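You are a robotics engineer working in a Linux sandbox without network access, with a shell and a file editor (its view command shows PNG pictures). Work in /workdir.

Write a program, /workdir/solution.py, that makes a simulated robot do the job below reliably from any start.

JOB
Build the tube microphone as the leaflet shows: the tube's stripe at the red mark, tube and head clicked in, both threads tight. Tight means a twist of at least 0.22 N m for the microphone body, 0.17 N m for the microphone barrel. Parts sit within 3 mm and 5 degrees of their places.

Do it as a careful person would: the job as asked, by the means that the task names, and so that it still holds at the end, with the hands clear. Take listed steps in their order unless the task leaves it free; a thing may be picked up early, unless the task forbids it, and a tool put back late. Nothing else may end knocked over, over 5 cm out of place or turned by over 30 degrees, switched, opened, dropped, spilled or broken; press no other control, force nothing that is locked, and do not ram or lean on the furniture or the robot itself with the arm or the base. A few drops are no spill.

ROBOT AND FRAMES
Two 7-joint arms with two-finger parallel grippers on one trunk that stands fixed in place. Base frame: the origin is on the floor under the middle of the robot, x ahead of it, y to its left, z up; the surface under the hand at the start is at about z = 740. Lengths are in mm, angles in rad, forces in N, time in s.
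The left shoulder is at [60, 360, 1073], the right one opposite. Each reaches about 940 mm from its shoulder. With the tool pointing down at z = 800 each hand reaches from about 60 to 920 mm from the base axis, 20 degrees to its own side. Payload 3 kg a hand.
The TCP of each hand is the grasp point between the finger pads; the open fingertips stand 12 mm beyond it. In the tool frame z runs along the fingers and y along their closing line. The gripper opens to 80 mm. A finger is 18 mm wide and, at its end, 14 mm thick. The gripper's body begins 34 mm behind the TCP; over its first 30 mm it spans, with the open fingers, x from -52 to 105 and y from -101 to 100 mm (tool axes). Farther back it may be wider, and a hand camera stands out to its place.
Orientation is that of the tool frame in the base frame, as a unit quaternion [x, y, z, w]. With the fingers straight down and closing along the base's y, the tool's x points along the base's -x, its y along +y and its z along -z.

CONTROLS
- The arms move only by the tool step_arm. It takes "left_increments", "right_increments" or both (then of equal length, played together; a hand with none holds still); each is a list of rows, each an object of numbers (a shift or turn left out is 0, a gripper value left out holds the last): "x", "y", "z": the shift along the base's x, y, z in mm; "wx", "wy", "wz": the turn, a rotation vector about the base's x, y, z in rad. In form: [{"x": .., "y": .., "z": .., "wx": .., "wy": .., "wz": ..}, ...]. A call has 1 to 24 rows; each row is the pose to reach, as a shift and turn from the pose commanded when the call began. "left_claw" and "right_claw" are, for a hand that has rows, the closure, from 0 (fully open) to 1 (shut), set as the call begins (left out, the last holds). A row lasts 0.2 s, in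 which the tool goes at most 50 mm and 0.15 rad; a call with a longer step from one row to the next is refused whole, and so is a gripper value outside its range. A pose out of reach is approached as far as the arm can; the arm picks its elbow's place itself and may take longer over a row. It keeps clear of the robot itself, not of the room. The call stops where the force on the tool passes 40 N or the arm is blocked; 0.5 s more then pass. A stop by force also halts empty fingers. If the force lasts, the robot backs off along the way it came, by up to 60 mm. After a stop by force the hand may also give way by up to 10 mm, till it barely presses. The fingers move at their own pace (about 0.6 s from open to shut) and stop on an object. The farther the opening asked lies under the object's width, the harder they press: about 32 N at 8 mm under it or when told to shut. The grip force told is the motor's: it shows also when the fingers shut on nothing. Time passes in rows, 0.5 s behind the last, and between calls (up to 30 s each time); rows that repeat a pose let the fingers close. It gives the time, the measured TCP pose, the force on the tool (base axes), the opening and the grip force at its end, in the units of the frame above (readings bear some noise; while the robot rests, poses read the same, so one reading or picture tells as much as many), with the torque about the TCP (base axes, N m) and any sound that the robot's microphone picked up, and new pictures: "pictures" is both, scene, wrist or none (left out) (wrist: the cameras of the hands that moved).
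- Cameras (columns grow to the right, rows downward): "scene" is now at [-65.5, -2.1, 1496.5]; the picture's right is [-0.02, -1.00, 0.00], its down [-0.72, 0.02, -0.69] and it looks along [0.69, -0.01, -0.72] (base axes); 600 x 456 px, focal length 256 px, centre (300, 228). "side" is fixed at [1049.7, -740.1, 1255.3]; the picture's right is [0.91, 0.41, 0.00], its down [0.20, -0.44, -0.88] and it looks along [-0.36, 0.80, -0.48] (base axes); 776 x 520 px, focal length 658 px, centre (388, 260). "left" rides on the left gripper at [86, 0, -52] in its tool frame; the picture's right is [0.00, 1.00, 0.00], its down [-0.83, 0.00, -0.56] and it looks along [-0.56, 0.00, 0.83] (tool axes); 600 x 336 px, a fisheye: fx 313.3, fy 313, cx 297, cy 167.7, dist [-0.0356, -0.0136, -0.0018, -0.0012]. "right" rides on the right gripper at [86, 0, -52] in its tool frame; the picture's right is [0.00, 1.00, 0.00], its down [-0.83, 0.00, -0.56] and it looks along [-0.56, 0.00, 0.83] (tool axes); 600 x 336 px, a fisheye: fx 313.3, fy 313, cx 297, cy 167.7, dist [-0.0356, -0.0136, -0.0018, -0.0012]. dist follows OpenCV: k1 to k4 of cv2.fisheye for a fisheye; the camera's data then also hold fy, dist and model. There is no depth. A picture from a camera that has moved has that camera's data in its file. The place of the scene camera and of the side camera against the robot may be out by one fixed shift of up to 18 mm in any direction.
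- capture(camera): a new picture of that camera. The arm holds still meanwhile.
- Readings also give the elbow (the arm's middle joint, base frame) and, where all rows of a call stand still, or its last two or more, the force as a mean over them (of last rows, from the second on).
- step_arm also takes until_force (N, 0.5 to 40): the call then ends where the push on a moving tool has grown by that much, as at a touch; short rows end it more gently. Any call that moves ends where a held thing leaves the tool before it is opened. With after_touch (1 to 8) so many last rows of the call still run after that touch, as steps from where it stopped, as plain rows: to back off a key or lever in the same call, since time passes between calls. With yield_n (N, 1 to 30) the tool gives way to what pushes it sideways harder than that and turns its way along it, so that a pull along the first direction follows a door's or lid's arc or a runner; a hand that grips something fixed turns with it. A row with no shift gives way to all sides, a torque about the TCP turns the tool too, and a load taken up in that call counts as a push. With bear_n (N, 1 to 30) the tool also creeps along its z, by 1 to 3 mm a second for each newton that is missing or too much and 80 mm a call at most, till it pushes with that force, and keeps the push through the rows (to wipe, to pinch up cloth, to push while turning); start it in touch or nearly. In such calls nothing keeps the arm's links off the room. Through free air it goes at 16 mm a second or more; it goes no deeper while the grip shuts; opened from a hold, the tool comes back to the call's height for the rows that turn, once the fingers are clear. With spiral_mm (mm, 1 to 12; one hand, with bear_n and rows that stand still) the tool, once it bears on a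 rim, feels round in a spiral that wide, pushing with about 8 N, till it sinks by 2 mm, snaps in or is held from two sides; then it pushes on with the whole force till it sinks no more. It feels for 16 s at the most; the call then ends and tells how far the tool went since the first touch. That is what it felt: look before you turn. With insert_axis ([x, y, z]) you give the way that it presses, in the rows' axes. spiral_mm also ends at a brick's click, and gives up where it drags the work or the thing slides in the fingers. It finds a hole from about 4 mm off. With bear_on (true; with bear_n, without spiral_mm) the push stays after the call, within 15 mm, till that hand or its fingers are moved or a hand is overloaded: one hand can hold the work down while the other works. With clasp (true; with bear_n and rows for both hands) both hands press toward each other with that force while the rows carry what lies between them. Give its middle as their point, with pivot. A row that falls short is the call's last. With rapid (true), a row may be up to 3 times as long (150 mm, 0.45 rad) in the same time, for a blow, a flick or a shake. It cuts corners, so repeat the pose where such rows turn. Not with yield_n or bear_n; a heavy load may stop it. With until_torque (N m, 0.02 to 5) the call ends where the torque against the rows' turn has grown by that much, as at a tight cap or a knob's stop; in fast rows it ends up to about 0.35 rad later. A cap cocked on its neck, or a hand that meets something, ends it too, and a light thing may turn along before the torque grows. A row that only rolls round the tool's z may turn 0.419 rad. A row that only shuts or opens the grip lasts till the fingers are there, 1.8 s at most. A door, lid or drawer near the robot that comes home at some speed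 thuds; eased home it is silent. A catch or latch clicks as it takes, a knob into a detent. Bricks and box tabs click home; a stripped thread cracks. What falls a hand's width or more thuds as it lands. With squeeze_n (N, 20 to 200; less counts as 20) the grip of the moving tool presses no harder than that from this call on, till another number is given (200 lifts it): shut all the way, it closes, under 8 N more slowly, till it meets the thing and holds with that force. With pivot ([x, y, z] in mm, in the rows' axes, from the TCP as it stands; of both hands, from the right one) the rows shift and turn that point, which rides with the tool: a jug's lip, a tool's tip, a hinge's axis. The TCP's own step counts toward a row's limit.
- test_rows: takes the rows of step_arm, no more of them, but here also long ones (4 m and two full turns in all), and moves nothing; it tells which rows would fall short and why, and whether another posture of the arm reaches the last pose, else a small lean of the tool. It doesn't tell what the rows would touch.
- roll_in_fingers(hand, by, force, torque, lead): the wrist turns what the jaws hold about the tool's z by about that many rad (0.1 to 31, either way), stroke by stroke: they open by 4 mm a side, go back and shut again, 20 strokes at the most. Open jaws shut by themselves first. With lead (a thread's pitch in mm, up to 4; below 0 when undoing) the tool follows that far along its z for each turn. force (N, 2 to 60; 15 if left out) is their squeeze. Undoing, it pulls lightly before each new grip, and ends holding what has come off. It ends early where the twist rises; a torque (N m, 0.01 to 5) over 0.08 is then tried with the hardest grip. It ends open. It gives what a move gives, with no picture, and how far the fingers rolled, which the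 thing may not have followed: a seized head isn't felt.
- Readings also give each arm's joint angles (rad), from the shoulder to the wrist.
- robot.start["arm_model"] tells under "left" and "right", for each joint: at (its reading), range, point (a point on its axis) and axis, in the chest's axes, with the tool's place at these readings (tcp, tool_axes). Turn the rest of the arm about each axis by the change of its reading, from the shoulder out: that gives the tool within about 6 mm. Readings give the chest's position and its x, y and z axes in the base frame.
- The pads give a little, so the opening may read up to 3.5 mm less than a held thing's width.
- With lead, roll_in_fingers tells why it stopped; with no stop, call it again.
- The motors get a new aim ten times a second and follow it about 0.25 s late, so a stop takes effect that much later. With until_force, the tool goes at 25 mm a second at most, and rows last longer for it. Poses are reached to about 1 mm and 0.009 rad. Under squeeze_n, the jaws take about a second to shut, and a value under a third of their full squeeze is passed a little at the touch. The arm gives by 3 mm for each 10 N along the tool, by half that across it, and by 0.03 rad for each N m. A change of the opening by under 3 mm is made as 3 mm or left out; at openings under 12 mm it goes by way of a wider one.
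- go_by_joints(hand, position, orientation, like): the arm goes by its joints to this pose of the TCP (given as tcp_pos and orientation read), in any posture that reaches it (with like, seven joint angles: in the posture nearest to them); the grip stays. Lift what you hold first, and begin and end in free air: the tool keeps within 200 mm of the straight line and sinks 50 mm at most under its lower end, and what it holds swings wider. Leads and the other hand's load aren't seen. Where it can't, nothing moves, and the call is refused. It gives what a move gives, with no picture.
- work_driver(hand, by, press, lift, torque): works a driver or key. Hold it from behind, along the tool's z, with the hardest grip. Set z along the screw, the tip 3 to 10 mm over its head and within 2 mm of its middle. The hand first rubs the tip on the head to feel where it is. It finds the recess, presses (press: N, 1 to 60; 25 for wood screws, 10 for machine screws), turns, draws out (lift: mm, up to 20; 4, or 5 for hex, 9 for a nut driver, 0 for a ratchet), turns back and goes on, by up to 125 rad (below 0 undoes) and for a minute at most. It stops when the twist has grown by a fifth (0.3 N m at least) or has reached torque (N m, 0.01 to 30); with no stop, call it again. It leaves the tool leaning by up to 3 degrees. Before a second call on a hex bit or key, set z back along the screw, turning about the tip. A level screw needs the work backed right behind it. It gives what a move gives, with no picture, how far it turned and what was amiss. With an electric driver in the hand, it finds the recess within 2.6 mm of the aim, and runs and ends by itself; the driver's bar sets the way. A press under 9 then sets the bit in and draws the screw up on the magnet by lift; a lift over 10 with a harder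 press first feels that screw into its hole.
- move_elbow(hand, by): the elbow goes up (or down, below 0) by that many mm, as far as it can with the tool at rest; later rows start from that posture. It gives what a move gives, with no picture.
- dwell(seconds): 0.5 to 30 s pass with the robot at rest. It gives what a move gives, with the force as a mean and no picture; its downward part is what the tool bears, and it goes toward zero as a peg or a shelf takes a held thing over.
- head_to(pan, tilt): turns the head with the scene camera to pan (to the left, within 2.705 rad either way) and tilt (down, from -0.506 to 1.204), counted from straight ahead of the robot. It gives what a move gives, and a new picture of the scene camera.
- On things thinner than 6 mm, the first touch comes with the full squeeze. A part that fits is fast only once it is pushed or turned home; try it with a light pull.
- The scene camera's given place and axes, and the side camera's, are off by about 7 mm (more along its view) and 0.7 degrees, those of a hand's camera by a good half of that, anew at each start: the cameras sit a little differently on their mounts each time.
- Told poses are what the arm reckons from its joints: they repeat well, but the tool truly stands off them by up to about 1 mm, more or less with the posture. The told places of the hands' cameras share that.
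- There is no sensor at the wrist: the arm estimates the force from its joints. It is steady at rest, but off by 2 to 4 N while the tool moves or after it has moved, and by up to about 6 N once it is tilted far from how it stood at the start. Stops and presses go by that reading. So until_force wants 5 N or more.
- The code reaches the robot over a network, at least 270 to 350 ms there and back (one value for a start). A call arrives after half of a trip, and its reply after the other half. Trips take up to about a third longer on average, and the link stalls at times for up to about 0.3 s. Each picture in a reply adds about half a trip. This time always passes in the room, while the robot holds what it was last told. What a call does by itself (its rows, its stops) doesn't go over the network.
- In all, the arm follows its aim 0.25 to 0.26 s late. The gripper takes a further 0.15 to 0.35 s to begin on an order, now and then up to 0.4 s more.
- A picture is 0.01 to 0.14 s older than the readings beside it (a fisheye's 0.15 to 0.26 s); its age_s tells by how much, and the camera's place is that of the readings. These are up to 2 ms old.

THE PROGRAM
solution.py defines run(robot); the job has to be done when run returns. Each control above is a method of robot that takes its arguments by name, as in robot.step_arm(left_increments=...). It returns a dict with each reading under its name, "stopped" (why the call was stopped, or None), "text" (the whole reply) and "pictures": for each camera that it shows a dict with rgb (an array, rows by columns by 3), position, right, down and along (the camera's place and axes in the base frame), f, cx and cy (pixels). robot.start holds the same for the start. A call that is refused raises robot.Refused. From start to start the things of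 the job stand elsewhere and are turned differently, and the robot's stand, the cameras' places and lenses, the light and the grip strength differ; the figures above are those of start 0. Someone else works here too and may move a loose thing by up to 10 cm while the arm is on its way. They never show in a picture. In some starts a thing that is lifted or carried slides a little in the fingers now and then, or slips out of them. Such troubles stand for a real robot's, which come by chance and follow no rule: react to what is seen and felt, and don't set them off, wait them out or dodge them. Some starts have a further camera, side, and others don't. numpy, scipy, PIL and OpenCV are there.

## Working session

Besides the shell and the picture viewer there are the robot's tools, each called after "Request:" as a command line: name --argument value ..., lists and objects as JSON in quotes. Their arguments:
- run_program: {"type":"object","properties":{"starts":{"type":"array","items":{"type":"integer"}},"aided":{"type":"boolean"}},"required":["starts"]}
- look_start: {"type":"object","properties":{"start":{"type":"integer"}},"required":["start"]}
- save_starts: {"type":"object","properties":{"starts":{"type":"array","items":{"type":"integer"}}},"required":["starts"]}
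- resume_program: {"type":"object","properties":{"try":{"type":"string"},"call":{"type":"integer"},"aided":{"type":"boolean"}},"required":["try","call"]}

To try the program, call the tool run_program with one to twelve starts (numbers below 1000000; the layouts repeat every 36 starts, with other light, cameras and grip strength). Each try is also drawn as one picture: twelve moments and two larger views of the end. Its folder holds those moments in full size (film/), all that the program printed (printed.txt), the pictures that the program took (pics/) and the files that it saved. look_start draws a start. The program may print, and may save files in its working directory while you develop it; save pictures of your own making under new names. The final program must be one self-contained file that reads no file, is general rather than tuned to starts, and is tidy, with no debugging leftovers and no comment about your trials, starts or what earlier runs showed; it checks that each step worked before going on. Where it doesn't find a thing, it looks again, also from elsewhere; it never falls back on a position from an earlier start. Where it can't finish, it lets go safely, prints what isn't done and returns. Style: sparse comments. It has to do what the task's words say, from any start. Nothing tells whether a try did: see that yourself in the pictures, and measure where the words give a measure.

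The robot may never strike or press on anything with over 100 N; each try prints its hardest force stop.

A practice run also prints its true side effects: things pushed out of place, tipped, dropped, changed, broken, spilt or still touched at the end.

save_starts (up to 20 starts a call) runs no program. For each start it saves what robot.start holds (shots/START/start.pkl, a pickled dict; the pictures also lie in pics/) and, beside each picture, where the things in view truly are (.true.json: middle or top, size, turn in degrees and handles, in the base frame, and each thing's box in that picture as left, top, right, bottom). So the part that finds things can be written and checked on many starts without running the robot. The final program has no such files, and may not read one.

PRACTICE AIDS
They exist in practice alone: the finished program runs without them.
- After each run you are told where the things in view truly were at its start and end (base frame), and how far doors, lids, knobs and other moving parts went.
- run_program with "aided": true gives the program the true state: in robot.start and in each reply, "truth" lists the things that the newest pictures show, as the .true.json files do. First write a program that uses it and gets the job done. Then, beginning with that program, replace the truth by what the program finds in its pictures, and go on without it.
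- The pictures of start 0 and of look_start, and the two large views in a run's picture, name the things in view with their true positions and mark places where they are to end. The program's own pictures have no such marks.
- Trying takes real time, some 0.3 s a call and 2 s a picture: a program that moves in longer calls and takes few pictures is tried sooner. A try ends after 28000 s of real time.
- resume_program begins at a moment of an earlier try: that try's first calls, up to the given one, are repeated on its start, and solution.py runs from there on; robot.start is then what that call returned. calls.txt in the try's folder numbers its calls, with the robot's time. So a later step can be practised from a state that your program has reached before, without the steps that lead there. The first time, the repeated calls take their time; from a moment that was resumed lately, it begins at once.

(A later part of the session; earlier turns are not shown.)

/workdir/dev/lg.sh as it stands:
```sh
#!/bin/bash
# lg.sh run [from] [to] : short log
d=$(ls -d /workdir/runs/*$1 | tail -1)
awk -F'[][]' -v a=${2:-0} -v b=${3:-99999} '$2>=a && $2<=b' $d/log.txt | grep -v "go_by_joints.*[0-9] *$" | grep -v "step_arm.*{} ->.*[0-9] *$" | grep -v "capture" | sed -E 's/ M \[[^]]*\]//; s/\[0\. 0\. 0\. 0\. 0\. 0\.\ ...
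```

```bash
cd /workdir/dev; cat h_scout.py i_hands.py
```

```text
# ---------------------------------------------------------------- keeping track of the things

STATIONS = (((430, 340), (430, 40), (730, 40), (730, 340)), ((580, 480), (380, 190), (590, 190), (800, 190)))
YAWS = np.linspace(0, 2 * np.pi, 24, endpoint=False)
LOOSE = ("ring", "barrel", "body", "tube", "head", "washer")


def grasp(height, yaw=0.0, lean=0.0):
    """A tool pose in a part's frame. It leans about the closing line; -pi/2 puts the camera by the lower end."""
    return spin(Z, yaw) @ shift(z=height) @ DOWN @ spin(Y, lean)


def backed(T, *distances):
    return [T @ shift(z=-distance) for distance in distances]


def aim(eye, target, right):
    """The tool pose that puts the hand's camera at the eye, looking at the target."""
    z = unit(np.subtract(target, eye))
    x = unit(right - z * (right @ z))
    return pose(eye, np.c_[x, np.cross(z, x), z]) @ inv(CAMERA)


def rolled_like(T, model):
    """The pose turned about its own z to lie nearest to the model."""
    twist = T[:3, :3].T @ model[:3, :3]
    return T @ spin(Z, np.arctan2(twist[1, 0] - twist[0, 1], twist[0, 0] + twist[1, 1]))


class Scout(Rig):
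    def known(self, *but):
        return [(T, SHAPES[name]) for name, T in self.things.items() if name not in but]

    def room(self, points, *but):
        """Distance of the points from the nearest thing."""
        return np.min([shape.distance(put(inv(T), points)) for T, shape in self.known(*but)], axis=0)

    def empty_hands(self):
        return [hand for hand in HANDS if hand not in self.held]

    def overview(self, stations):
        """Pictures of the whole table from both hands, taken high above it."""
        views = []
        for hand in self.empty_hands():
            self.park(OTHER[hand])
            for x, y in stations:
                eye = np.array([x, y * self.arms[hand].side, 1160.0])
                near = x < 600
                self.go(hand, [[aim(eye, (x + 90 if near else x - 10, 0.94 * eye[1], TABLE), Y if near else -Y)]])
                views.append(self.look(hand))
            if self.casts[hand] is None:
                own = views[-len(stations):]
                self.casts[hand], self.mounts[hand] = mat_colour(own), find_mount(own)
                for view in own:
                    view.cast = self.casts[hand]
        return views

    def find(self, names):
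        """Finds these things anew, from more places if need be. Gives the pictures."""
        views = []
        for stations in STATIONS:
            views += self.overview(stations)
            for name in names:
                self.things.pop(name, None)
            for name in names:
                T, quality = Search(name, views, self.known()).best()
                if quality > 0.2:
                    self.things[name] = T
                    if name == "rack":
                        self.things["shield"] = T @ shift(-62, 0, 2)
            if all(name in self.things for name in names):
                break
        return views

    def study_tube(self):
        """From afar its glass hardly shows, nor so which way it lies."""
        if "tube" in self.things:
            self.spot("tube", self.peer(put(self.things["tube"], 15 * Z), distance=110))

    def survey(self):
        for hand in HANDS:
            self.jaws(hand, 80)
            self.glide(hand, moved(self.at[hand], max(1110 - self.at[hand][2, 3], 0) * Z))
        views = self.find(("leaflet", "rack", "foot", *LOOSE))
        for name in ("leaflet", "rack", "foot"):
            if name not in self.things:
                raise Trouble(f"the {name} isn't to be seen")
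        upright = [(T, SHAPES[name]) for name, T in self.things.items()
                   if name in ("foot", "rack", "ring", "body", "washer") and T[2, 2] > 0.99]
        for hand in HANDS:
            self.mounts[hand] = find_mount([view for view in views if view.hand == hand], upright)
        self.fence_off(Search("foot", views, self.known()))
        self.study_tube()

    def fence_off(self, search):
        """Keeps the arms out of what lies beyond the sides of the mat."""
        for side in (-1, 1):
            ys = side * np.arange(380, 800, 10)
            ground = np.stack(np.meshgrid(np.arange(450, 900, 15), ys, [TABLE], indexing="ij"), -1)[:, :, 0]
            beyond = ys[np.median(search.presence("mat", ground), axis=0) < 0.2]
            if len(beyond):
                self.fences.append(Box((200, 1300), sorted((beyond[0] + 10 * side, 1500 * side)), (0, 1010)))

    def peer(self, point, distance=90):
        """A close picture of a point, from the hand that gets there best."""
        slants = [(yaw, lean) for yaw in YAWS[::2] for lean in (0, -0.3, 0.3, -0.6)]
        paths = [backed(shift(*point) @ grasp(0, *slant), distance) for slant in slants]
        costs = np.abs(slants)[:, 1]
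        hand = max(self.empty_hands(), key=lambda hand: (self.plan(hand, paths, 80, skip=(OTHER[hand],))[0] - costs).max())
        self.park(OTHER[hand])
        self.go(hand, paths, costs)
        return self.look(hand)

    def spot(self, name, view):
        """Looks for a part on the table near its last place. Tells whether it is there."""
        last = self.things[name]
        view.cast = light_at(view, last[:3, 3])
        search = Search(name, [view], self.known(name))
        T, quality = search.settle(last)
        for radius, doubt in ((40, 0.45), (130, 0.3)):
            if quality < doubt:
                T, quality = max((T, quality), search.best(last[:2, 3] - radius, last[:2, 3] + radius),
                                 key=lambda result: result[1])
        if quality > 0.25:
            self.things[name] = T
        return quality > 0.25


# ---------------------------------------------------------------- taking and passing parts

# Height of the grasp point on a part, and the width there: from its top end, and from its side.
END_GRIP = {"foot": (17, 10), "washer": (13, 43), "body": (20, 52), "tube": (38, 27), "ring": (13, 39),
            "barrel": (76, 52), "head": (1, 50), "shield": (212, 10)}
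SIDE_GRIP = {"tube": (8, 33), "barrel": (26, 52), "head": (-32, 23)}
THREADS = ("body", "barrel")
PLAY = 16
ROLLS = np.array([spin(Z, yaw) for yaw in YAWS])
Grasp = namedtuple("Grasp", "pose width cost")
Choice = namedtuple("Choice", "hand grasp opening posture")


def end_grasps(name, leans=(0,)):
    height, width = END_GRIP[name]
    base, yaws = STUD if name == "foot" else np.eye(4), YAWS[6::12] if name == "shield" else YAWS
    return [Grasp(base @ grasp(height + min(8 * abs(lean), 3) * (height < 15), yaw, lean), width,
                  1.5 * abs(lean) + (name == "foot") * abs(np.cos(yaw)))  # the foot droops unless pinched lengthwise
            for yaw in yaws for lean in {*leans, *np.negative(leans)}]


def side_grasps(name):
    height, width = SIDE_GRIP[name]
    return [Grasp(grasp(height, yaw, -np.pi / 2 - lean) @ shift(z=-back), width, abs(lean) + 2 * abs(np.sin(yaw)) + back / 10)
            for yaw in YAWS for lean in (0, -0.15, 0.15, 0.3, 0.5) for back in (0, 5)]


def any_grasps(name, T):
    """Grasps that will do to bring a part to a better place."""
    leans = np.arange(-0.75, 0.76, 0.25)
    over = lambda height, yaws, rolls, width: [
        Grasp(inv(T) @ shift(*put(T, height * Z)) @ grasp(0, yaw, lean) @ spin(X, roll), width, abs(lean) + 2 * abs(roll))
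        for yaw in yaws for lean in leans for roll in rolls]
    if name == "head":
        return over(0, YAWS, (-0.25, 0, 0.25), 50)
    if T[2, 2] > 0.9:
        return end_grasps(name, leans)
    spans = {"tube": ((8, 33), (28, 27), (40, 27)), "barrel": ((20, 52), (50, 52), (72, 52)), "body": ((13, 52),)}[name]
    grasps = [Grasp(grasp(height, yaw, flip * np.pi / 2 + lean) @ shift(z=-3), width, abs(lean) + 2 * abs(np.sin(yaw)))
              for height, width in spans for yaw in YAWS for flip in (-1, 1) for lean in leans]
    if name == "tube":
        grasps += over(22, bearing(T[:, 2]) + np.array([-0.5, 0.5]) * np.pi, (0,), 71)
    return grasps


def laid_down(name, G, width):
    """How a part held at G can rest on the table with the hand most upright and off the table, or None."""
    rests, balls = RESTS[name][0] @ ROLLS, hand_balls(min(width + PLAY, 80))
    tools = rests @ G
    free = (tools[:, 2, :3] @ balls[:, :3].T + tools[:, 2, 3:] - balls[:, 3]).min(1) > 0
    return rests[free][tools[free, 2, 2].argmin()] if free.any() else None


class Hands(Scout):
    makeshift = False  # whether the held part has to be set down and taken anew

    def choose(self, name, grasps, hands=HANDS, play=PLAY):
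        """The hand that can best take a part, with its best grasp, or None."""
        T, options = self.things[name], []
        for width in {g.width for g in grasps}:
            closed, opening = hand_balls(width + 4), min(width + play, 80)
            fit_for = [g for g in grasps if g.width == width and (T @ g.pose)[2, 2] < -0.6
                       and (SHAPES[name].distance(put(g.pose, closed[:, :3])) > closed[:, 3]).all()]
            for hand in hands if fit_for else ():
                paths = [[*backed(T @ g.pose, 80, 40, 15, 0), moved(T @ g.pose, 25 * Z)] for g in fit_for]
                scores, postures = self.plan(hand, paths, opening, skip=(OTHER[hand], name))
                options += [(score - g.cost, Choice(hand, g, opening, q))
                            for score, g, q in zip(scores, fit_for, postures) if score > -np.inf]
        return max(options, key=lambda option: option[0])[1] if options else None

    def best_grasp(self, name, users):
        """A grasp that gets the part by its top end into one of these hands, at once or by passing it."""
        if self.things[name][2, 2] > 0.9:
            upright = self.choose(name, end_grasps(name), users)
            return upright or name not in THREADS and self.choose(name, end_grasps(name, (0.15, 0.3, 0.45)), users)
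        return name in SIDE_GRIP and self.choose(name, side_grasps(name), [OTHER[hand] for hand in users])

    def spare_grasp(self, name):
        grasps = [g._replace(cost=g.cost + 1 + (rest @ g.pose)[2, 2])
                  for g in (any_grasps(name, self.things[name]) if name in ROUND else ())
                  for rest in [laid_down(name, g.pose, g.width)] if rest is not None]
        return self.choose(name, grasps) or self.choose(name, grasps, play=8)

    def sight(self, hand, name):
        view, T = self.look(hand), self.things[name]
        if name == "shield" or T[2, 2] > 0.9 and T[2, 3] > TABLE + 10:
            self.things[name], share = fit(SHAPES[name], T, [view], (4, 4, 0.1, 0.003, 0.003, 0.02),
                                           others=self.known(name, "rack"))
            return share > 0.3
        return self.spot(name, view)

    def close_in(self, hand, name, G, width, T):
        """Feels its way to the grasp G on a part at T, and shuts the fingers. Draws back if that fails."""
        opening = self.opening(hand)
        self.glide(hand, T @ G @ shift(z=-25))
        self.step(hand, T @ G, 25, until_force=12)
        if gap(self.at[hand], T @ G) < 4:
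            self.jaws(hand, max(width - (4 if name == "ring" else 12), 0))
        if abs(self.opening(hand) - width + 1.5) > 4:
            self.jaws(hand, opening)
            self.glide(hand, T @ G @ shift(z=-80))
            raise Trouble(f"the fingers didn't get hold of the {name}")
        self.held[hand], self.widths[hand] = (name, inv(G)), self.opening(hand)

    def pick(self, name, choice):
        """Grips a part, unless a close look shows that the grasp won't do."""
        hand, G, planned = choice.hand, choice.grasp.pose, self.things[name]
        self.park(OTHER[hand])
        self.jaws(hand, choice.opening)
        self.travel(hand, choice.posture)
        for distance in (80, 40):
            if not self.sight(hand, name):
                raise Trouble(f"the {name} isn't where it was")
            T = rolled_like(self.things[name], planned) if name in ROUND else self.things[name]
            path = backed(T @ G, distance, 40, 15, 0)
            if (gap(T, planned) > 15 or between(T[:3, 2], planned[:3, 2]) > 0.3
                    or self.plan(hand, [path], choice.opening, from_here=True, skip=(name,))[0][0] == -np.inf):
                return False
            self.glide(hand, path[0])
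            self.glide(hand, path[1])
            planned = T
        self.close_in(hand, name, G, choice.grasp.width, T)
        del self.things[name]
        return True

    def check_load(self, hand, view=None):
        """Finds how the part now sits in the fingers. A tilt is hard to see from here, so it has to be plain."""
        name, grip = self.held[hand]
        view = view or self.look(hand)
        (T, share), (tilted, more) = (fit(SHAPES[name], view.tool @ grip, [view], freedom, view.tool) for freedom in
                                      ((1.5, 0.2, 1.5, 1e-4, 1e-4, 1e-4), (4, 0.2, 4, 1e-4, 0.12, 1e-4)))
        self.held[hand] = name, inv(view.tool) @ (tilted if more > share + 0.12 else T)

    def open_up(self, hand):
        name, grip = self.held.pop(hand)
        self.things[name] = self.at[hand] @ grip
        self.jaws(hand, min(self.widths[hand] + PLAY, 80))

    def let_go(self, hand, back=60):
        if hand in self.held:
            self.open_up(hand)
        self.glide(hand, self.at[hand] @ shift(z=-back))

    def free_spots(self):
        """Places on the mat, the roomiest and nearest to the middle first."""
        spots = lattice(range(440, 821, 30), range(-330, 331, 30), (TABLE + 20,), 0)[:, :3]
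        room = np.minimum(self.room(spots), self.room(spots + 80 * Z))
        merit = np.minimum(room, 130) - 0.15 * np.linalg.norm(spots[:, :2] - (600, 0), axis=1)
        return [shift(*spots[k, :2], TABLE) for k in np.argsort(-merit) if room[k] > 55]

    def put_down(self, hand, users=None):
        """Sets the held part down, where it can be taken well for these hands."""
        self.check_load(hand)
        name, grip = self.held[hand]
        rest = laid_down(name, inv(grip) @ shift(z=-2), self.widths[hand])
        for spot in self.free_spots()[:40] if rest is not None else ():
            places = spot @ ROLLS @ rest
            paths = [[moved(T @ inv(grip), lift * Z) for lift in (50, 0)] for T in places]
            scores, postures = self.plan(hand, paths, self.widths[hand] + PLAY, (name, grip), floor=TABLE - 2, skip=(OTHER[hand],))
            for k in np.argsort(-scores)[:min(4, (scores > -np.inf).sum())]:
                self.things[name] = places[k]
                handy = not users or self.best_grasp(name, users)
                del self.things[name]
                if handy:
                    self.park(OTHER[hand])
                    self.travel(hand, postures[k])
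                    self.glide(hand, moved(paths[k][1], 12 * Z))
                    self.step(hand, moved(paths[k][1], -3 * Z), 15, until_force=6)
                    return self.let_go(hand)
        raise Trouble(f"there is no room to set the {name} down")

    def meet(self, holder, own, theirs, opening):
        """Slants the held part between the hands, and brings the other one before the grasp `theirs`."""
        other = OTHER[holder]
        name, grip = self.held[holder]
        grip = rolled_like(grip, inv(own))
        self.held[holder] = name, grip
        side = self.arms[holder if own[2, 2] < -0.7 else other].side
        sites = np.array([shift(x, y, z) @ spin(Z, yaw + side * np.pi / 2) @ spin(Y, np.pi / 4) @ shift(z=-END_GRIP[name][0])
                          for x in range(450, 751, 60) for y in range(-200, 201, 100) for z in (860, 900, 950)
                          for yaw in (-0.5, 0, 0.5)])
        sweep = circle(110, END_GRIP[name][0] + 55, 20)[0]
        sites = sites[[self.room(put(T, sweep)).min() > 40 for T in sites]]
        holding, first = self.plan(holder, [backed(T @ inv(grip), 0, 50, 100) for T in sites], 60, (name, grip), skip=(other,))
        coming, _ = self.plan(other, [backed(T @ theirs, 80, 40, 0) for T in sites], opening, skip=(holder,))
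        merit = holding + coming - sites[:, 2, 3] / 150
        for k in np.argsort(-merit)[:min(12, (merit > -np.inf).sum())]:
            if self.plan(other, [backed(sites[k] @ theirs, 80, 40, 0)], opening, partner=first[k], skip=(name,))[0][0] > -np.inf:
                self.park(other)
                self.travel(holder, first[k])
                self.jaws(other, opening)
                self.check_load(holder)
                self.go(other, [backed(self.at[holder] @ self.held[holder][1] @ theirs, 80, 40, 0)], skip=(name,))
                return
        raise Trouble(f"there is no room for both hands at the {name}")

    def watch(self, holder):
        """The other hand's picture of the held part, and the part's pose in it."""
        name, grip = self.held[holder]
        view = self.look(OTHER[holder])
        view.blockers.append((self.at[holder], hand_solid(self.opening(holder))))
        T, share = fit(SHAPES[name], self.at[holder] @ grip, [view], (2, 2, 2, 1e-4, 0.03, 1e-4), self.at[holder])
        return view, T

    def face(self, holder):
        """Brings the other hand before the free end of the held part. Gives its grasp and width there."""
        name, grip = self.held[holder]
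        end, side = (grasp(END_GRIP[name][0], np.pi), END_GRIP[name][1]), (grasp(SIDE_GRIP[name][0], 0, -np.pi / 2), SIDE_GRIP[name][1])
        own, theirs = (end, side) if grip[2, 2] < -0.7 else (side, end)
        self.meet(holder, own[0], theirs[0], theirs[1] + PLAY)
        return theirs

    def hand_over(self, giver):
        """Passes a part that is held from its side to the other hand's grip on its top end, or the other way."""
        taker, name = OTHER[giver], self.held[giver][0]
        G, width = self.face(giver)
        for _ in range(2):
            _, T = self.watch(giver)
            self.glide(taker, T @ G @ shift(z=-50))
        self.close_in(taker, name, G, width, T)
        del self.held[giver]
        self.jaws(giver, 80)
        self.glide(giver, self.at[giver] @ shift(z=-80))

    def take(self, name, users):
        """Gets a part by its top end into one of these hands, and tells which."""
        for _ in range(10):
            hand = next(iter(self.held), None)
            if hand and self.makeshift:
                self.put_down(hand, users)
            elif hand and self.held[hand][1][2, 2] > -0.7:
                self.hand_over(hand)
            elif hand:
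                return hand
            elif name not in self.things:
                raise Trouble(f"the {name} isn't to be seen")
            else:
                best = self.best_grasp(name, users)
                choice, self.makeshift = best or self.spare_grasp(name), not best
                if not choice:
                    break
                if self.pick(name, choice):
                    self.glide(choice.hand, moved(self.at[choice.hand], 25 * Z), 60)
        raise Trouble(f"no hand can take the {name}")
```

```bash
cd /workdir/dev; cat j_site.py k_build.py
```

```text
# ---------------------------------------------------------------- choosing where to build

# What each part sits on, where, and how far above that it enters.
SEATS = {"washer": ("foot", STUD, 25), "body": ("foot", STUD @ shift(z=14), 11), "tube": ("body", shift(z=48), 14),
         "ring": ("tube", shift(z=16), 42), "barrel": ("body", shift(z=26), 80), "head": ("barrel", shift(z=140.4), 10),
         "shield": ("foot", SLOT @ shift(z=-18), 18)}
SOLE = lattice(np.linspace(-85, 85, 9), np.linspace(-55, 55, 6), (0,), 0)[:, :3]


class Planner(Hands):
    def seat(self, name):
        base, offset, _ = SEATS[name]
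        return self.things[base] @ offset

    def users(self, name, least=0.5):
        """The hands that reach the seat of this part, turned any way that the job may need."""
        def rate(hand, base, yaws, heights):
            paths = [[self.things["foot"] @ base @ grasp(height, yaw) for height in heights] for yaw in yaws]
            return self.plan(hand, paths, 80, skip=(OTHER[hand], "foot", name, *LOOSE))[0]

        if name == "shield":
            return [hand for hand in HANDS if rate(hand, SLOT, YAWS[6::12], (260, 195)).max() > least + 0.5]
        return [hand for hand in HANDS if rate(hand, STUD, YAWS[::2], (245, 120, 15)).min() > least]

    def beyond(self, hand, points):
        return np.clip(np.hypot(*(points - self.arms[hand].shoulder).T[:2]) - 740, 0, 60)

    def detours(self, foot):
        """How many parts would have to be moved before they can be used, with the foot at this pose."""
        kept, self.things = self.things, {**self.things, "foot": foot}
        users = self.users("body", 1)
        if users and self.best_grasp("shield", self.users("shield", 1)):
            count = 0
            for name in SEATS:
                count += name in LOOSE and name in kept and not self.best_grasp(name, users)
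                self.things[name] = self.seat(name)
        else:  # of no use, but nearer is a step on the way
            count = 10 + min(self.beyond(hand, (foot @ STUD)[:3, 3]) for hand in HANDS) / 20
        self.things = kept
        return count

    def foot_sites(self):
        """Free poses for the foot, the likeliest first."""
        here = self.things["foot"]
        sites = np.array([shift(x, y, TABLE) @ spin(Z, yaw)
                          for x in range(400, 801, 20) for y in range(-300, 301, 20) for yaw in YAWS[::2]])
        room = self.room((SOLE + 10 * Z) @ sites[:, :3, :3].mT + sites[:, None, :3, 3], "foot").min(1)
        sites, room = sites[room > 20], room[room > 20]
        studs, slots = (sites @ STUD)[:, :3, 3], (sites @ SLOT)[:, :3, 3]
        merit = (np.minimum(room, 40) + 0.6 * np.minimum(self.room(studs, "foot"), 150)
                 - sum(self.beyond(hand, studs) for hand in HANDS)
                 - self.beyond("left" if self.things["rack"][1, 3] > 0 else "right", slots))
        apart = lambda T: np.linalg.norm(sites[:, :3, 3] - T[:3, 3], axis=1) + 40 * (1 - sites[:, :3, 0] @ T[:3, 0])
        site = here
        for thrift in (0.1, 0.25, 0.6) * 12:
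            merit[apart(site) < 30] = -np.inf
            site = sites[np.argmax(merit - thrift * apart(here))]
            yield site

    def foot_way(self, site):
        """The foot's poses on its way to a site, as low as may be. Empty if there is none."""
        here = self.things["foot"]
        for lift in (8, 35, 75):
            way = [moved(blend(here, site, share), lift * Z) for share in np.linspace(0, 1, 7)]
            room = [self.room(put(T, SOLE), "foot").min() for T in way]
            if min(room) > min(room[0] - 1, 15):
                return [here, *way, site]
        return []

    def foot_grasp(self, way):
        low, options = way[1][2, 3] < TABLE + 10, []
        grasps = [g for g in end_grasps("foot", (0, 0.25, 0.5)) if low or abs(g.pose[0, 1]) > 0.95]
        paths = [backed(way[0] @ g.pose, 80) + [T @ g.pose for T in way] for g in grasps]
        for hand in HANDS:
            scores, postures = self.plan(hand, paths, 10 + PLAY, skip=(OTHER[hand], "foot"))
            options += [(score - g.cost, Choice(hand, g, 10 + PLAY, q))
                        for score, g, q in zip(scores, grasps, postures) if score > -np.inf]
        return max(options, key=lambda option: option[0])[1] if options else None

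    def foot_move(self):
        """A better site for the foot with the grasp to bring it there, or None."""
        needed = sum(name in self.things and not self.best_grasp(name, HANDS) for name in LOOSE)
        least, move = self.detours(self.things["foot"]), None
        for site in self.foot_sites() if least > needed else ():
            way = self.foot_way(site)
            cost = self.detours(site) + (way[1][2, 3] - TABLE) / 100 + gap(site, way[0]) / 2000 if way else np.inf
            choice = cost < least and self.foot_grasp(way)
            if choice:
                least, move = cost, (site, choice)
            if least < needed + 0.4:
                break
        return move

    def carry_foot(self, hand, site):
        G = inv(self.held[hand][1])
        self.things["foot"] = self.at[hand] @ inv(G)
        try:
            for T in self.foot_way(site)[1:-1]:
                self.glide(hand, T @ G, 50)
        finally:
            if hand in self.held:
                self.step(hand, moved(self.at[hand], (TABLE + G[2, 3] - 2 - self.at[hand][2, 3]) * Z), 20, until_force=15)
                self.let_go(hand, 80)
        if not self.sight(hand, "foot"):
            raise Trouble("the foot isn't where it was set down")

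    def place_foot(self):
        """Brings the foot to where the hands can build on it."""
        for _ in range(4):
            move = self.foot_move()
            if not move:
                return
            site, choice = move
            if self.pick("foot", choice):
                self.carry_foot(choice.hand, site)


# ---------------------------------------------------------------- building

# How far above its seat a part may stand once it has entered, before it is pushed or screwed home.
ENTERED = {"washer": 4, "body": 8.5, "tube": 5.5, "ring": 5, "barrel": 9, "head": 8, "shield": 4}
CLICKS = ("tube", "head")
TWIST = {"body": 0.35, "barrel": 0.27}
DEGREES = np.radians(np.arange(360))
AROUND = np.c_[np.cos(DEGREES), np.sin(DEGREES), 0 * DEGREES]


def peak(profile):
    """Angle and height of the highest narrow peak in a profile round a circle."""
    best = sum(np.roll(profile, k) for k in range(-3, 4)).argmax()
    near = np.arange(-12, 13)
    values = np.roll(profile, -best)[near]
    weights = np.maximum(values - values.max() / 2, 1e-9)
    return np.radians(best + weights @ near / weights.sum()), values.max()


def base_profile(view, T):
    """Paleness round the tube's base, where it faces the camera."""
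    points = put(T, 16.4 * AROUND[:, None] + np.linspace(3, 13, 11)[:, None] * Z)
    facing = (unit(view.eye - points[:, 5]) * (AROUND @ T[:3, :3].T)).sum(1) > 0.4
    pale = np.percentile(sample(view.logs, view.project(points))[..., 1:].mean(-1), 25, axis=1)
    return np.ma.array(pale - np.median(pale[facing]), mask=~facing)


def stripe_in(profiles):
    """A glint stays put while the tube turns, so the stripe is what all pictures agree on."""
    profiles = np.ma.array(profiles)
    return peak((profiles.min(0) + np.ma.median(profiles, 0)).filled(0) / 2)


class Builder(Planner):
    def __init__(self, robot):
        super().__init__(robot)
        self.built = ["foot"]

    def sight_work(self, view, others=()):
        """Moves what is built to where the picture shows it."""
        foot = self.things["foot"]
        work = Group(*[Placed(inv(foot) @ self.things[name], solid) for name in self.built for solid in SHAPES[name].solids])
        T, share = fit(work, foot, [view], (3, 3, 0.3, 1e-4, 1e-4, 0.02), others=[*others, *self.known(*self.built)])
        if share < 0.2:
            raise FootMoved("the foot isn't where it was")
        for name in self.built:
            self.things[name] = T @ inv(foot) @ self.things[name]

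    def set_on(self, hand):
        """Lines the held part up over its seat, and lowers it till it has entered."""
        name, grip = self.held[hand]
        entry = SEATS[name][2]
        yaws = {"tube": (0,), "shield": (0, np.pi)}.get(name, YAWS)
        goal = lambda yaw, lift: moved(self.seat(name) @ spin(Z, yaw) @ inv(self.held[hand][1]), lift * Z)
        self.park(OTHER[hand])
        paths = [[goal(yaw, lift) for lift in (entry + 30, entry, 0)] for yaw in yaws]
        scores, postures = self.plan(hand, paths, self.widths[hand] + PLAY, skip=(name,))
        if scores.max() == -np.inf:
            raise Trouble(f"the {hand} arm can't set the {name} on")
        best = np.argmax(scores - (name in THREADS) * 0.1 * abs(postures[:, 6] - self.arms[hand].middle))
        yaw = yaws[best]
        self.travel(hand, postures[best])
        for lift in (entry + 12, entry + 5, entry + 5):
            view = self.look(hand)
            self.check_load(hand, view)
            self.sight_work(view, [(view.tool @ self.held[hand][1], SHAPES[name])])
            self.glide(hand, goal(yaw, lift), 40)
        self.snapped = False
        self.step(hand, goal(yaw, -2), 15, until_force=7)
        if self.height(hand) > ENTERED[name]:
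            self.step(hand, self.at[hand], rest=2, bear_n=10, spiral_mm=3, insert_axis=[0, 0, -1])
        if self.height(hand) > ENTERED[name]:
            self.glide(hand, goal(yaw, entry + 20), 30)
            raise Trouble(f"the {name} doesn't go on")

    def height(self, hand):
        """How far the held part is above its seat."""
        name, grip = self.held[hand]
        return (self.told(hand) @ grip)[2, 3] - self.seat(name)[2, 3]

    def click_in(self, hand):
        name = self.held[hand][0]
        for force in (26, 38):
            if not self.snapped:
                self.step(hand, moved(self.at[hand], -(self.height(hand) + 3 + 0.3 * force) * Z), 4, until_force=force)
        if not self.snapped:
            self.glide(hand, moved(self.at[hand], 35 * Z), 30)
            raise Trouble(f"the {name} doesn't click in")

    def twist(self, hand):
        """Turns the tool on a little, and gives the torque about it."""
        self.step(hand, self.at[hand] @ spin(Z, 0.028), rest=1)
        return self.reading[f"{hand}_moment"][2]

    def tighten(self, hand, width):
        """Tells whether a twist well over the one asked for was reached. Single readings are too noisy for that."""
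        arm = self.arms[hand]
        self.glide(hand, self.at[hand] @ spin(Z, min(arm.side * (self.joints(hand)[6] - arm.middle) + 1.2, 0)))
        idle, twists = np.mean([self.twist(hand) for _ in range(5)]), [0] * 6
        self.jaws(hand, 0)
        tight = False
        while not tight and len(twists) < 46:
            twists.append(self.twist(hand) - idle)
            tight = twists[-1] > 0.7 or min(twists[-2:]) > 0.43 or np.mean(twists[-6:]) > 0.36
        self.jaws(hand, width + PLAY)
        return tight

    def screw_on(self, hand):
        name, grip = self.held.pop(hand)
        self.things[name] = rolled_like(self.seat(name), self.at[hand] @ grip)
        for turns in (2.5, 2.5, 1, 1, 1):
            stopped = self.call("roll_in_fingers", hand=hand, by=2 * np.pi * turns, force=15, torque=TWIST[name], lead=1.5)["stopped"]
            self.at[hand] = self.told(hand)
            if (stopped or turns == 1) and self.tighten(hand, self.widths[hand]):
                return
        self.let_go(hand)
        raise Trouble(f"the {name} doesn't get tight")

    def roll_wrist(self, hand, angle):
        goal = np.r_[self.joints(hand)[:6], angle]
        if self.clearance(hand, line(self.joints(hand), goal, 0.1), self.opening(hand), self.held[hand]).min() < 0:
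            raise Trouble(f"there is no room to turn the {hand} wrist")
        self.swing(hand, goal)

    def inspect(self, hand):
        """Turns the held part before the other hand's camera, to learn its tilt and where the tube's stripe is."""
        if gap(*self.at.values()) > 200:
            self.face(hand)
        arm, (name, grip), now = self.arms[hand], self.held[hand], self.joints(hand)[6]
        rolls = np.linspace(arm.low[6] + 0.15, arm.high[6] - 0.15, 9)
        rolls = rolls if now < arm.middle else rolls[::-1]
        tilts, weights, profiles = [], [], []
        for roll in rolls if name == "tube" else [now + np.pi / 2 * np.sign(arm.middle - now)]:
            self.roll_wrist(hand, roll)
            view, T = self.watch(hand)
            tilts.append(rotvec((inv(self.at[hand]) @ T @ inv(grip))[:3, :3])[1])
            weights.append((self.at[hand][:3, 1] @ view.tool[:3, 2]) ** 2)
            profiles.append(base_profile(view, T))
        grip = spin(Y, np.average(tilts, weights=weights)) @ grip
        if name == "tube":
            angle, strength = stripe_in(profiles)
            if strength < 0.25:
                raise Trouble("the tube's stripe isn't to be seen")
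            grip = grip @ spin(Z, angle)
        self.held[hand] = name, grip

    def find_mark(self, view):
        """Sets the built body's x through its red mark."""
        T, others = self.things["body"], self.known("body")
        T, _ = fit(SHAPES["body"], T, [view], (2, 2, 1, 1e-4, 1e-4, 1e-4), others=others)
        points = put(T, AROUND[:, None] * np.linspace(13, 18, 6)[:, None] + 48 * Z)
        redness = (sample(view.logs, view.project(points)) @ (1, -1, 0)).mean(1)
        angle, strength = peak(redness - np.median(redness))
        if strength < 0.2:
            raise Trouble("the body's red mark isn't to be seen")
        self.things["body"], _ = fit(SHAPES["body"], T @ spin(Z, angle), [view], (1, 1, 0.5, 1e-4, 1e-4, 0.03),
                                     others=others)

    def stands_at(self, name, view, spread):
        """How far above its seat the picture shows a part that isn't held; infinite if it isn't there."""
        self.sight_work(view)
        seat = rolled_like(self.seat(name), self.things.get(name, UPRIGHT))
        T, share = fit(SHAPES[name], seat, [view], (0.4, 0.4, spread, 0.01, 0.01, 1e-4), others=self.known(name))
        if share < 0.35:
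            return np.inf
        self.things[name] = T
        return T[2, 3] - seat[2, 3]

    def add(self, name):
        """Takes one step of the leaflet, from wherever the part is by now."""
        if name in self.things and gap(self.things[name], self.seat(name)) < ENTERED[name]:
            choice = self.best_grasp(name, HANDS)
            if not choice or not self.pick(name, choice):
                raise Trouble(f"no hand can take hold of the {name} again")
            hand, self.makeshift = choice.hand, False
        else:
            hand = self.take(name, self.users(name))
            if name in SIDE_GRIP:
                self.inspect(hand)
            self.set_on(hand)
        if name in THREADS:
            self.screw_on(hand)
        elif name in CLICKS:
            self.click_in(hand)
        else:
            self.step(hand, moved(self.at[hand], -8 * Z), 8, until_force=10)
        self.let_go(hand)
        view = self.look(hand)
        if self.stands_at(name, view, 4) > 3.5:
            raise Trouble(f"the {name} doesn't sit in its place")
        if name == "body":
            self.find_mark(view)
        self.built.append(name)

    def find_work(self):
        on_foot = {part: inv(self.things["foot"]) @ self.things[part] for part in self.built}
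        last = self.things["foot"]
        self.find(["foot"])
        foot = self.things.setdefault("foot", last)
        self.things.update({part: foot @ T for part, T in on_foot.items()})

    def regroup(self, name, trouble):
        """Finds out where things are after a step that failed."""
        for hand in self.empty_hands():
            path = backed(self.at[hand], 0, 50)
            if self.at[hand][2, 3] < TABLE + 150 and self.plan(hand, [path[1:]], self.opening(hand), from_here=True)[0][0] > -np.inf:
                self.glide(hand, path[1])
        if name == "foot" or isinstance(trouble, FootMoved):
            self.find_work()
        if self.held:
            return
        if name in SEATS:
            view = self.peer(put(self.seat(name), END_GRIP[name][0] * Z), 70)
            if self.stands_at(name, view, SEATS[name][2] / 3 + 2) < np.inf:
                return
        self.find([part for part in LOOSE if part not in self.built])
        if "tube" not in self.built:
            self.study_tube()

    def persist(self, name, action):
        trouble = None
        for _ in range(6):
            try:
                if trouble:
                    self.regroup(name, trouble)
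                return action()
            except Trouble as caught:
                trouble = caught
                print(f"Trouble with the {name}: {trouble}.")
        raise Trouble(f"the {name} couldn't be put in place")

    def build(self):
        self.survey()
        self.persist("foot", self.place_foot)
        for name in SEATS:
            self.persist(name, lambda: self.add(name))

    def withdraw(self):
        """Sets down what is still held, and takes the hands away."""
        for hand, (name, grip) in list(self.held.items()):
            if name in SIDE_GRIP and grip[2, 2] < -0.7 and not self.makeshift:
                self.hand_over(hand)
            self.put_down(next(iter(self.held)))
        for hand in HANDS:
            self.park(hand)


def run(robot):
    job = Builder(robot)
    for action in (job.build, job.withdraw):
        try:
            action()
        except Trouble as trouble:
            print(f"Stopped: {trouble}.")
    missing = [name for name in SEATS if name not in job.built]
    print(f"Not fitted: {', '.join(missing)}." if missing else "The microphone is built.")
```

```bash
cd /workdir/dev; cat z_debug.py mock.py main.py main_r.py build.sh resume.sh all.sh; cat ../lg.sh; ls ../runs | tail -30; ls ..
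```

```text
# ================================================================ DEBUG (dev only)
import pickle, time, re, copy
np.set_printoptions(precision=2, suppress=True, linewidth=200)
DBG = dict(n=0, views=[], log=None, truth={}, t0=time.time())
def dlog(*a):
    if DBG['log'] is None: DBG['log'] = open('log.txt', 'w')
    print(f"[{DBG['n']}]", *a, file=DBG['log'], flush=True)
_call = Rig.call
def _dcall(self, control, **k):
    r = _call(self, control, **k)
    DBG['n'] += 1
    hand = k.get('hand') or k.get('camera') or ('left' if 'left_increments' in k else 'right')
    opts = {a: (round(b, 2) if isinstance(b, float) else b) for a, b in k.items() if not a.endswith('increments') and a not in ('position', 'like', 'orientation', 'hand', 'camera')}
    rows = k.get(hand + '_increments')
    way = np.array([rows[-1].get(c, 0) for c in ('x', 'y', 'z', 'wx', 'wy', 'wz')]) if rows else ''
    extra = [l for l in r['text'].split('\n') if not re.match(r'(left_|right_|time_s|chest|head pan)', l)] if control != 'capture' else []
    g = self.reading
    if not DBG.get('quiet') or r['stopped']: dlog(f"t{g['time_s']:.0f}", control, hand, way, opts, '->', np.array(g[hand + '_tcp_pos']), 'F', np.array(g[hand + '_ft_force']), 'M', np.array(g[hand + '_moment']), 'w', g[hand + '_grip_width'], g[hand + '_finger_force'], re.sub(r"\w+ joints allow[^]]*]|the commanded pose.*|stops so far: \d+, the hardest at \d+ N", '', ' '.join(extra)))
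    for t in r.get('truth', ()):
        DBG['truth'][t['name']] = t
    return r
Rig.call = _dcall
_look = Rig.look
def _dlook(self, hand):
    v = _look(self, hand)
    v.n, v.fits = DBG['n'], []
    DBG['views'].append(dict(n=v.n, hand=hand, picture=v.picture, mount=v.mount, opening=v.opening, cast=v.cast, fits=v.fits,
                             things=dict(self.things), held=dict(self.held), at=dict(self.at), truth=dict(DBG['truth'])))
    return v
Rig.look = _dlook
_fit = fit
def fit(shape, T, views, freedom, frame=None, others=()):
    R, share = _fit(shape, T, views, freedom, frame, others)
    axes = np.eye(3) if frame is None else frame[:3, :3]
    if len(views) == 1 and hasattr(views[0], 'fits'):
        name = next((n for n, s in SHAPES.items() if s is shape), 'group')
        v = views[0]
        v.fits.append((name, R, share, v.project(put(R, visible_outline(v, shape, R, others)[0])), __import__('sys')._getframe(1).f_code.co_name))
        if v.fits[-1][-1] != 'settle':
            dlog('   fit', name, v.fits[-1][-1], f'{share:.2f}', 'at', R[:3, 3], 'moved', (R[:3, 3] - T[:3, 3]) @ axes, np.degrees(rotvec(R[:3, :3] @ T[:3, :3].T) @ axes))
    return R, share
def _wrap(cls, name, show=lambda self, r, a: ''):
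    f = getattr(cls, name)
    def g(self, *a, **k):
        r = f(self, *a, **k)
        dlog('  ', name, *[x for x in a if isinstance(x, str)], show(self, r, a))
        return r
    setattr(cls, name, g)
_P = lambda T: f"{T[:3, 3]} hd {np.degrees(bearing(T[:, 2 if T[2, 2] < .99 else 0])):.0f} tilt {np.degrees(np.arccos(np.clip(T[2, 2], -1, 1))):.0f}"
_wrap(Search, 'best', lambda s, r, a: f'{s.name} q {r[1]:.2f} {_P(r[0])}')
_wrap(Scout, 'spot', lambda s, r, a: f'{r} {_P(s.things[a[0]])}')
_wrap(Hands, 'choose', lambda s, r, a: r and f'{r.hand} w{r.grasp.width} cost {r.grasp.cost:.2f}')
_stripe = stripe_in
def stripe_in(p):
    r = _stripe(p); dlog('   stripe', np.degrees(r[0]).round(1), round(r[1], 2), [(round(np.degrees(a)), round(float(b), 2)) for a, b in (peak(x.filled(0)) for x in p)]); return r
def TR(name):
    t = DBG['truth'].get({'foot':'microphone foot','washer':'shock washer','ring':'tube damper ring','body':'microphone body','tube':'microphone tube','barrel':'microphone barrel','head':'capsule head','shield':'pop shield'}[name])
    return t and f"TRUE {name} {t['centre']} yaw {t['yaw']} tilt {t['tilt']} z {t['foot_top_z']}"
def checkpoint(job, tag):
    dlog('CHECKPOINT', tag)
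    pickle.dump({k: v for k, v in job.__dict__.items() if k not in ('robot', 'reading', 'fences')} | dict(n=DBG['n'], fence_ends=[b.ends for b in job.fences], reading={k: v for k, v in job.reading.items() if k != 'pictures'}, arms=None, model={k: job.reading.get(k) for k in ('arm_model', 'chest position')}), open(f'cp_{DBG["n"]}_{tag}.pkl', 'wb'))
def restore(robot, cls, blob):
    import base64
    st = pickle.loads(base64.b64decode(blob))
    robot.start.update({k: v for k, v in st['model'].items() if k not in robot.start})
    job = cls(robot); DBG['n'] = st.pop('n')
    job.fences = [Box(*e) for e in st.pop('fence_ends')]
    for k in ('arms', 'model', 'reading'): st.pop(k)
    job.__dict__.update(st)
    return job
def dump():
    for d in DBG['views']:
        d['picture'] = dict(d['picture'])
        d['picture']['rgb'] = cv2.imencode('.png', d['picture']['rgb'])[1]
    pickle.dump(DBG['views'], open('views.pkl', 'wb'))
    print('calls', DBG['n'], 'real', round(time.time() - DBG['t0']))

_wrap(Builder, 'height', lambda s, r, a: f'{s.held[a[0]][0]} {r:.1f}')
_wrap(Builder, 'stands_at', lambda s, r, a: f'{r:.1f} {TR(a[0])}')
_wrap(Planner, 'foot_move', lambda s, r, a: r and f'{_P(s.things["foot"])} -> {_P(r[0])} {r[1].hand} {r[1].grasp.cost:.2f}')
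_wrap(Hands, 'put_down'); _wrap(Hands, 'hand_over')
_tw = Builder.twist
def _twist(self, hand):
    DBG['quiet'] = True; r = _tw(self, hand); DBG['quiet'] = False; DBG.setdefault('tw', []).append(r); return r
Builder.twist = _twist
_wrap(Builder, 'tighten', lambda s, r, a: f"{r} {DBG.pop('tw')}")
_persist = Builder.persist
def _dpersist(self, name, action):
    checkpoint(self, name); _persist(self, name, action); dlog('DONE', name)
Builder.persist = _dpersist
_print = print
def print(*a, **k):
    if 'file' not in k: dlog('PRINT', *a); _print(f"[{DBG['n']}]", *a)
    else: _print(*a, **k)
"""mock.py starts... : runs the whole flow kinematically with perfect sight"""
exec(open('/workdir/dev/off.py').read().split("if __name__")[0]); exec(open('/workdir/dev/top.py').read())
import traceback
class Mock(Builder):
    def call(self,control,**k):
        self.ncalls+=1; g=self.reading; stopped=None
        hand=k.get('hand') or ('left' if 'left_increments' in k else 'right'); arm=self.arms[hand]; q=self.joints(hand)
        if control=='go_by_joints': q=np.array(k['like'])
        elif control=='step_arm':
            T=arm.tool(q)
            for r in k[hand+'_increments']:
                G=pose(T[:3,3]+[r['x'],r['y'],r['z']],turn([r['wx'],r['wy'],r['wz']])@T[:3,:3])
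                Q,ok=arm.solve(G,q,20)
                if not ok[0] or arm.ease(Q)[0]<-0.01 : self.notes.append(f'short {sys._getframe(2).f_code.co_name}/{sys._getframe(3).f_code.co_name}'); break
                q=Q[0]
            if hand+'_claw' in k:
                want=80*(1-k[hand+'_claw']); fr=sys._getframe(3)
                g[hand+'_grip_width']=fr.f_locals['width']-1.5 if fr.f_code.co_name=='close_in' else want
            if 'until_force' in k and k['until_force']>20: self.snapped=True
        elif control=='roll_in_fingers': stopped='twist'
        T=arm.tool(q); g[hand+'_joint angles']=q; g[hand+'_tcp_pos']=T[:3,3]; g[hand+'_orientation']=Rotation.from_matrix(T[:3,:3]).as_quat()
        return dict(stopped=stopped,text='')
    def look(self,hand):
        class V: tool=self.at[hand]
        return V
    def sight(self,hand,name): return True
    def check_load(self,hand,view=None): pass
    def sight_work(self,*a): pass
    def watch(self,h): return None,self.at[h]@self.held[h][1]
    def survey(self):
        for hand in HANDS:
            self.call('go_by_joints',hand=hand,like=self.joints(hand)); self.at[hand]=self.told(hand)
            self.glide(hand, moved(self.at[hand], max(1110 - self.at[hand][2, 3], 0) * Z))
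        self.overview(STATIONS[0]); self.study_tube()
    def overview(self,st):
        self.casts=dict.fromkeys(HANDS,0); return super().overview(st)
    def spot(self,*a): return True
    def find(self,names): pass
    def tighten(self,hand,w): return True
    def inspect(self,hand):
        if gap(*self.at.values())>200: self.face(hand)
        name,grip=self.held[hand]; arm=self.arms[hand]; now=self.joints(hand)[6]
        rolls=np.linspace(arm.low[6]+.15,arm.high[6]-.15,9); rolls=rolls if now<arm.middle else rolls[::-1]
        for roll in rolls if name=='tube' else [now+np.pi/2*np.sign(arm.middle-now)]: self.roll_wrist(hand,roll)
        if name=='tube': self.held[hand]=name,grip@spin(Z,RNG.uniform(0,6.3))
    def find_mark(self,v): pass
    def stands_at(self,name,view,spread):
        if sys._getframe(1).f_code.co_name=='regroup': return np.inf
        self.things[name]=self.seat(name); return 0
    def put_down(self,hand,users=None):
        n=self.held[hand][0]; self.notes.append('fetch '+n); super().put_down(hand,users)
    def carry_foot(self,hand,site): self.notes.append('foot'); super().carry_foot(hand,site)
    def persist(self,name,action):
        try: action()
        except Trouble as e:
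            self.notes.append(f'!!{name}: {e}'); cv2.imwrite(f'/tmp/top{self.s:02d}{name}.png',top(self,(),0.4,f'{self.s} {name}'))
            pickle.dump({k:v for k,v in self.__dict__.items() if k not in('robot','arms')},open(f'/tmp/fail{self.s}{name}.pkl','wb'))
            self.held={}
            if name!='foot': self.things[name]=self.seat(name); self.built.append(name)
def mock(s):
    w=world(s); j=Mock(w.robot); j.things=w.things; j.ncalls=0; j.notes=[]; j.s=s
    for n,p in MISSING.get(s,{}).items(): j.things[n]=p
    return j
MISSING={}
RNG=np.random.default_rng(int(os.environ.get('SEED',0)))
if __name__=='__main__':
  for s in map(int,sys.argv[1:]):
    t0=time.time(); j=mock(s); j.notes+=['no '+n for n in SEATS if n not in j.things]
    try: j.build(); j.withdraw()
    except Exception: j.notes.append(traceback.format_exc(-3))
    print(f'{s:2d}',round(time.time()-t0),j.ncalls,' | '.join(j.notes),flush=True)
_run = run
def run(robot):
    try: _run(robot)
    finally: dump()
def run(robot):
    job = restore(robot, Builder, BLOB)
    self = job
    try:
        hand = job.take("ring", job.users("ring"))
        name, grip = self.held[hand]
        entry = SEATS[name][2]
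        goal = lambda yaw, lift: moved(self.seat(name) @ spin(Z, yaw) @ inv(self.held[hand][1]), lift * Z)
        self.park(OTHER[hand])
        paths = [[goal(yaw, lift) for lift in (entry + 30, entry, 0)] for yaw in YAWS]
        scores, postures = self.plan(hand, paths, self.widths[hand] + PLAY, skip=(name,))
        best = np.argmax(scores); yaw = YAWS[best]
        self.travel(hand, postures[best])
        for lift in (entry + 12, entry + 5, entry + 5):
            view = self.look(hand)
            self.check_load(hand, view)
            self.sight_work(view, [(view.tool @ self.held[hand][1], SHAPES[name])])
            self.glide(hand, goal(yaw, lift), 40)
        self.step(hand, goal(yaw, 30), 15, until_force=7)
        self.look(hand); print(TR("ring"), TR("tube"))
        G = goal(yaw, 0)
        self.open_up(hand)
        self.look(hand); print(TR("ring"), TR("tube"))
        self.glide(hand, moved(G, 50 * Z))
        self.look(hand); print(TR("ring"), TR("tube"))
        self.jaws(hand, 31)
        self.step(hand, moved(G, 8 * Z), 15, until_force=12)
        self.look(hand); print(TR("ring"), TR("tube"))
        self.glide(hand, moved(G, 70 * Z))
        self.look(hand); print(TR("ring"), TR("tube"))
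    finally:
        dump()
#!/bin/bash
# usage: build.sh main.py   (with debug layer);  build.sh  (final)
cd /workdir
if [ -n "$1" ]; then cat dev/[a-y]_*.py dev/z_debug.py "$@" > solution.py; else cat dev/[a-y]_*.py > solution.py; fi
python3 -m py_compile solution.py
#!/bin/bash
# usage: resume.sh main.py checkpoint.pkl
cd /workdir; dev/build.sh $1; echo "BLOB='$(base64 -w0 $2)'" >> solution.py
#!/bin/bash
# all.sh script [starts...]
f=$1; shift; L=("$@"); [ ${#L[@]} = 0 ] && L=($(seq 0 35))
printf '%s\n' "${L[@]}" | OMP_NUM_THREADS=1 OPENBLAS_NUM_THREADS=1 xargs -P2 -n2 python3 $f | sort -n -s
006_start12
007_start12
008_start36
008_start37
008_start41
008_start48
009_start42
009_start43
009_start47
009_start49
009_start53
009_start61
010_start83
010_start97
011_start83
012_start83
013_start83
014_start83
015_start83
016_start83
017_start83
018_start83
019_start83
020_start108
020_start109
020_start110
020_start111
020_start112
020_start113
021_start113
__pycache__
dev
pics
runs
shots
solution.py
start0cat: ../lg.sh: No such file or directory
```

View /workdir/start0/pics/000_side.png

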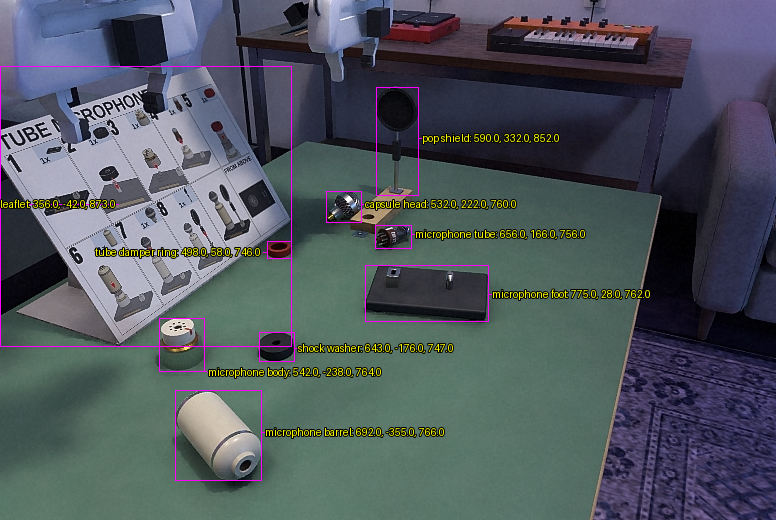

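```bash
cd /workdir/dev; cat lg.sh sv.py; ls ../runs/020_start112; cat ../runs/020_start112/printed.txt | cut -c1-300 | head -60
```

```text
#!/bin/bash
# lg.sh run [from] [to] : short log
d=$(ls -d /workdir/runs/*$1 | tail -1)
awk -F'[][]' -v a=${2:-0} -v b=${3:-99999} '$2>=a && $2<=b' $d/log.txt | grep -v "go_by_joints.*[0-9] *$" | grep -v "step_arm.*{} ->.*[0-9] *$" | grep -v "capture" | sed -E 's/ M \[[^]]*\]//; s/\[0\. 0\. 0\. 0\. 0\. 0\.\] //; s/the force on the tool changed by as much as was asked/felt/; s/ +/ /g' | cut -c1-${W:-330}
"""sv.py run_dir n1 n2 ... : show logged views with fits. n:x0,y0,x1,y1 crops"""
exec(open('/workdir/dev/dv.py').read())
def load(run):
    run=sorted(glob.glob(f'/workdir/runs/*{run}'))[-1]; out={}
    for d in pickle.load(open(run+'/views.pkl','rb')):
        d['picture']['rgb']=cv2.imdecode(d['picture']['rgb'],1)
        v=View(d['picture'],d['mount']); v.tool=v.told@inv(CAMERA); v.blockers=[(v.tool,hand_solid(d['opening']))]
        v.__dict__.update({k:d[k] for k in('n','hand','opening','cast','fits','things','held','at','truth')}); out[d['n']]=v
    return out
def show(v,box=None,s=1,fits=True,gamma=0.7):
    im=(255*(v.picture['rgb'][...,::-1]/255)**gamma).astype('uint8')
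    x0,y0,x1,y1=box or (0,0,*v.size)
    im=cv2.resize(im[y0:y1,x0:x1],None,fx=s,fy=s,interpolation=cv2.INTER_CUBIC)
    last={}
    for f in v.fits if fits else ():
        k=f[0],f[4]
        if f[4]!='settle' or k not in last or f[2]>last[k][2]: last[k]=f
    for i,f in enumerate(last.values()):
        for u in f[3]: cv2.circle(im,tuple(int(k) for k in ((u-(x0,y0)+.5)*s-.5)*16),10,[(0,255,255),(255,0,255),(255,255,0)][i%3],-1,cv2.LINE_AA,4)
    return im
if __name__=='__main__':
    os.system('rm -f /tmp/a.png')
    ims=[];lab=[];box=None;s=1;cols=2;fits=True
    for a in sys.argv[1:]:
        if a.startswith('r'): V=load('start'+a[1:] if '_' not in a else a[1:])
        elif a.startswith('b'): box=tuple(map(int,a[1:].split(','))) if a[1:] else None
        elif a.startswith('s'): s=float(a[1:])
        elif a.startswith('c'): cols=int(a[1:])
        elif a=='n': fits=not fits
        else: ims.append(show(V[int(a)],box,s,fits)); lab.append(a)
    mont(ims,cols,labels=lab)
calls.txt
cp_181_washer.pkl
cp_206_body.pkl
cp_29_foot.pkl
film
film.png
log.txt
pics
printed.txt
solution.py
views.pkl
[54] Trouble with the foot: the foot isn't where it was set down.
[129] Trouble with the foot: the foot isn't where it was set down.
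[222] Trouble with the body: stopped (right hand): the held thing left the tool; the commanded pose is now the measured one.
[223] Trouble with the body: the body has slipped out of the fingers.
[254] Trouble with the body: no hand can take the body.
[270] Trouble with the body: the fingers didn't get hold of the body.
[300] Trouble with the body: no hand can take the body.
[330] Trouble with the body: no hand can take the body.
[330] Stopped: the body couldn't be put in place.
[332] Not fitted: body, tube, ring, barrel, head, shield.
[332] calls 332 real 948
```

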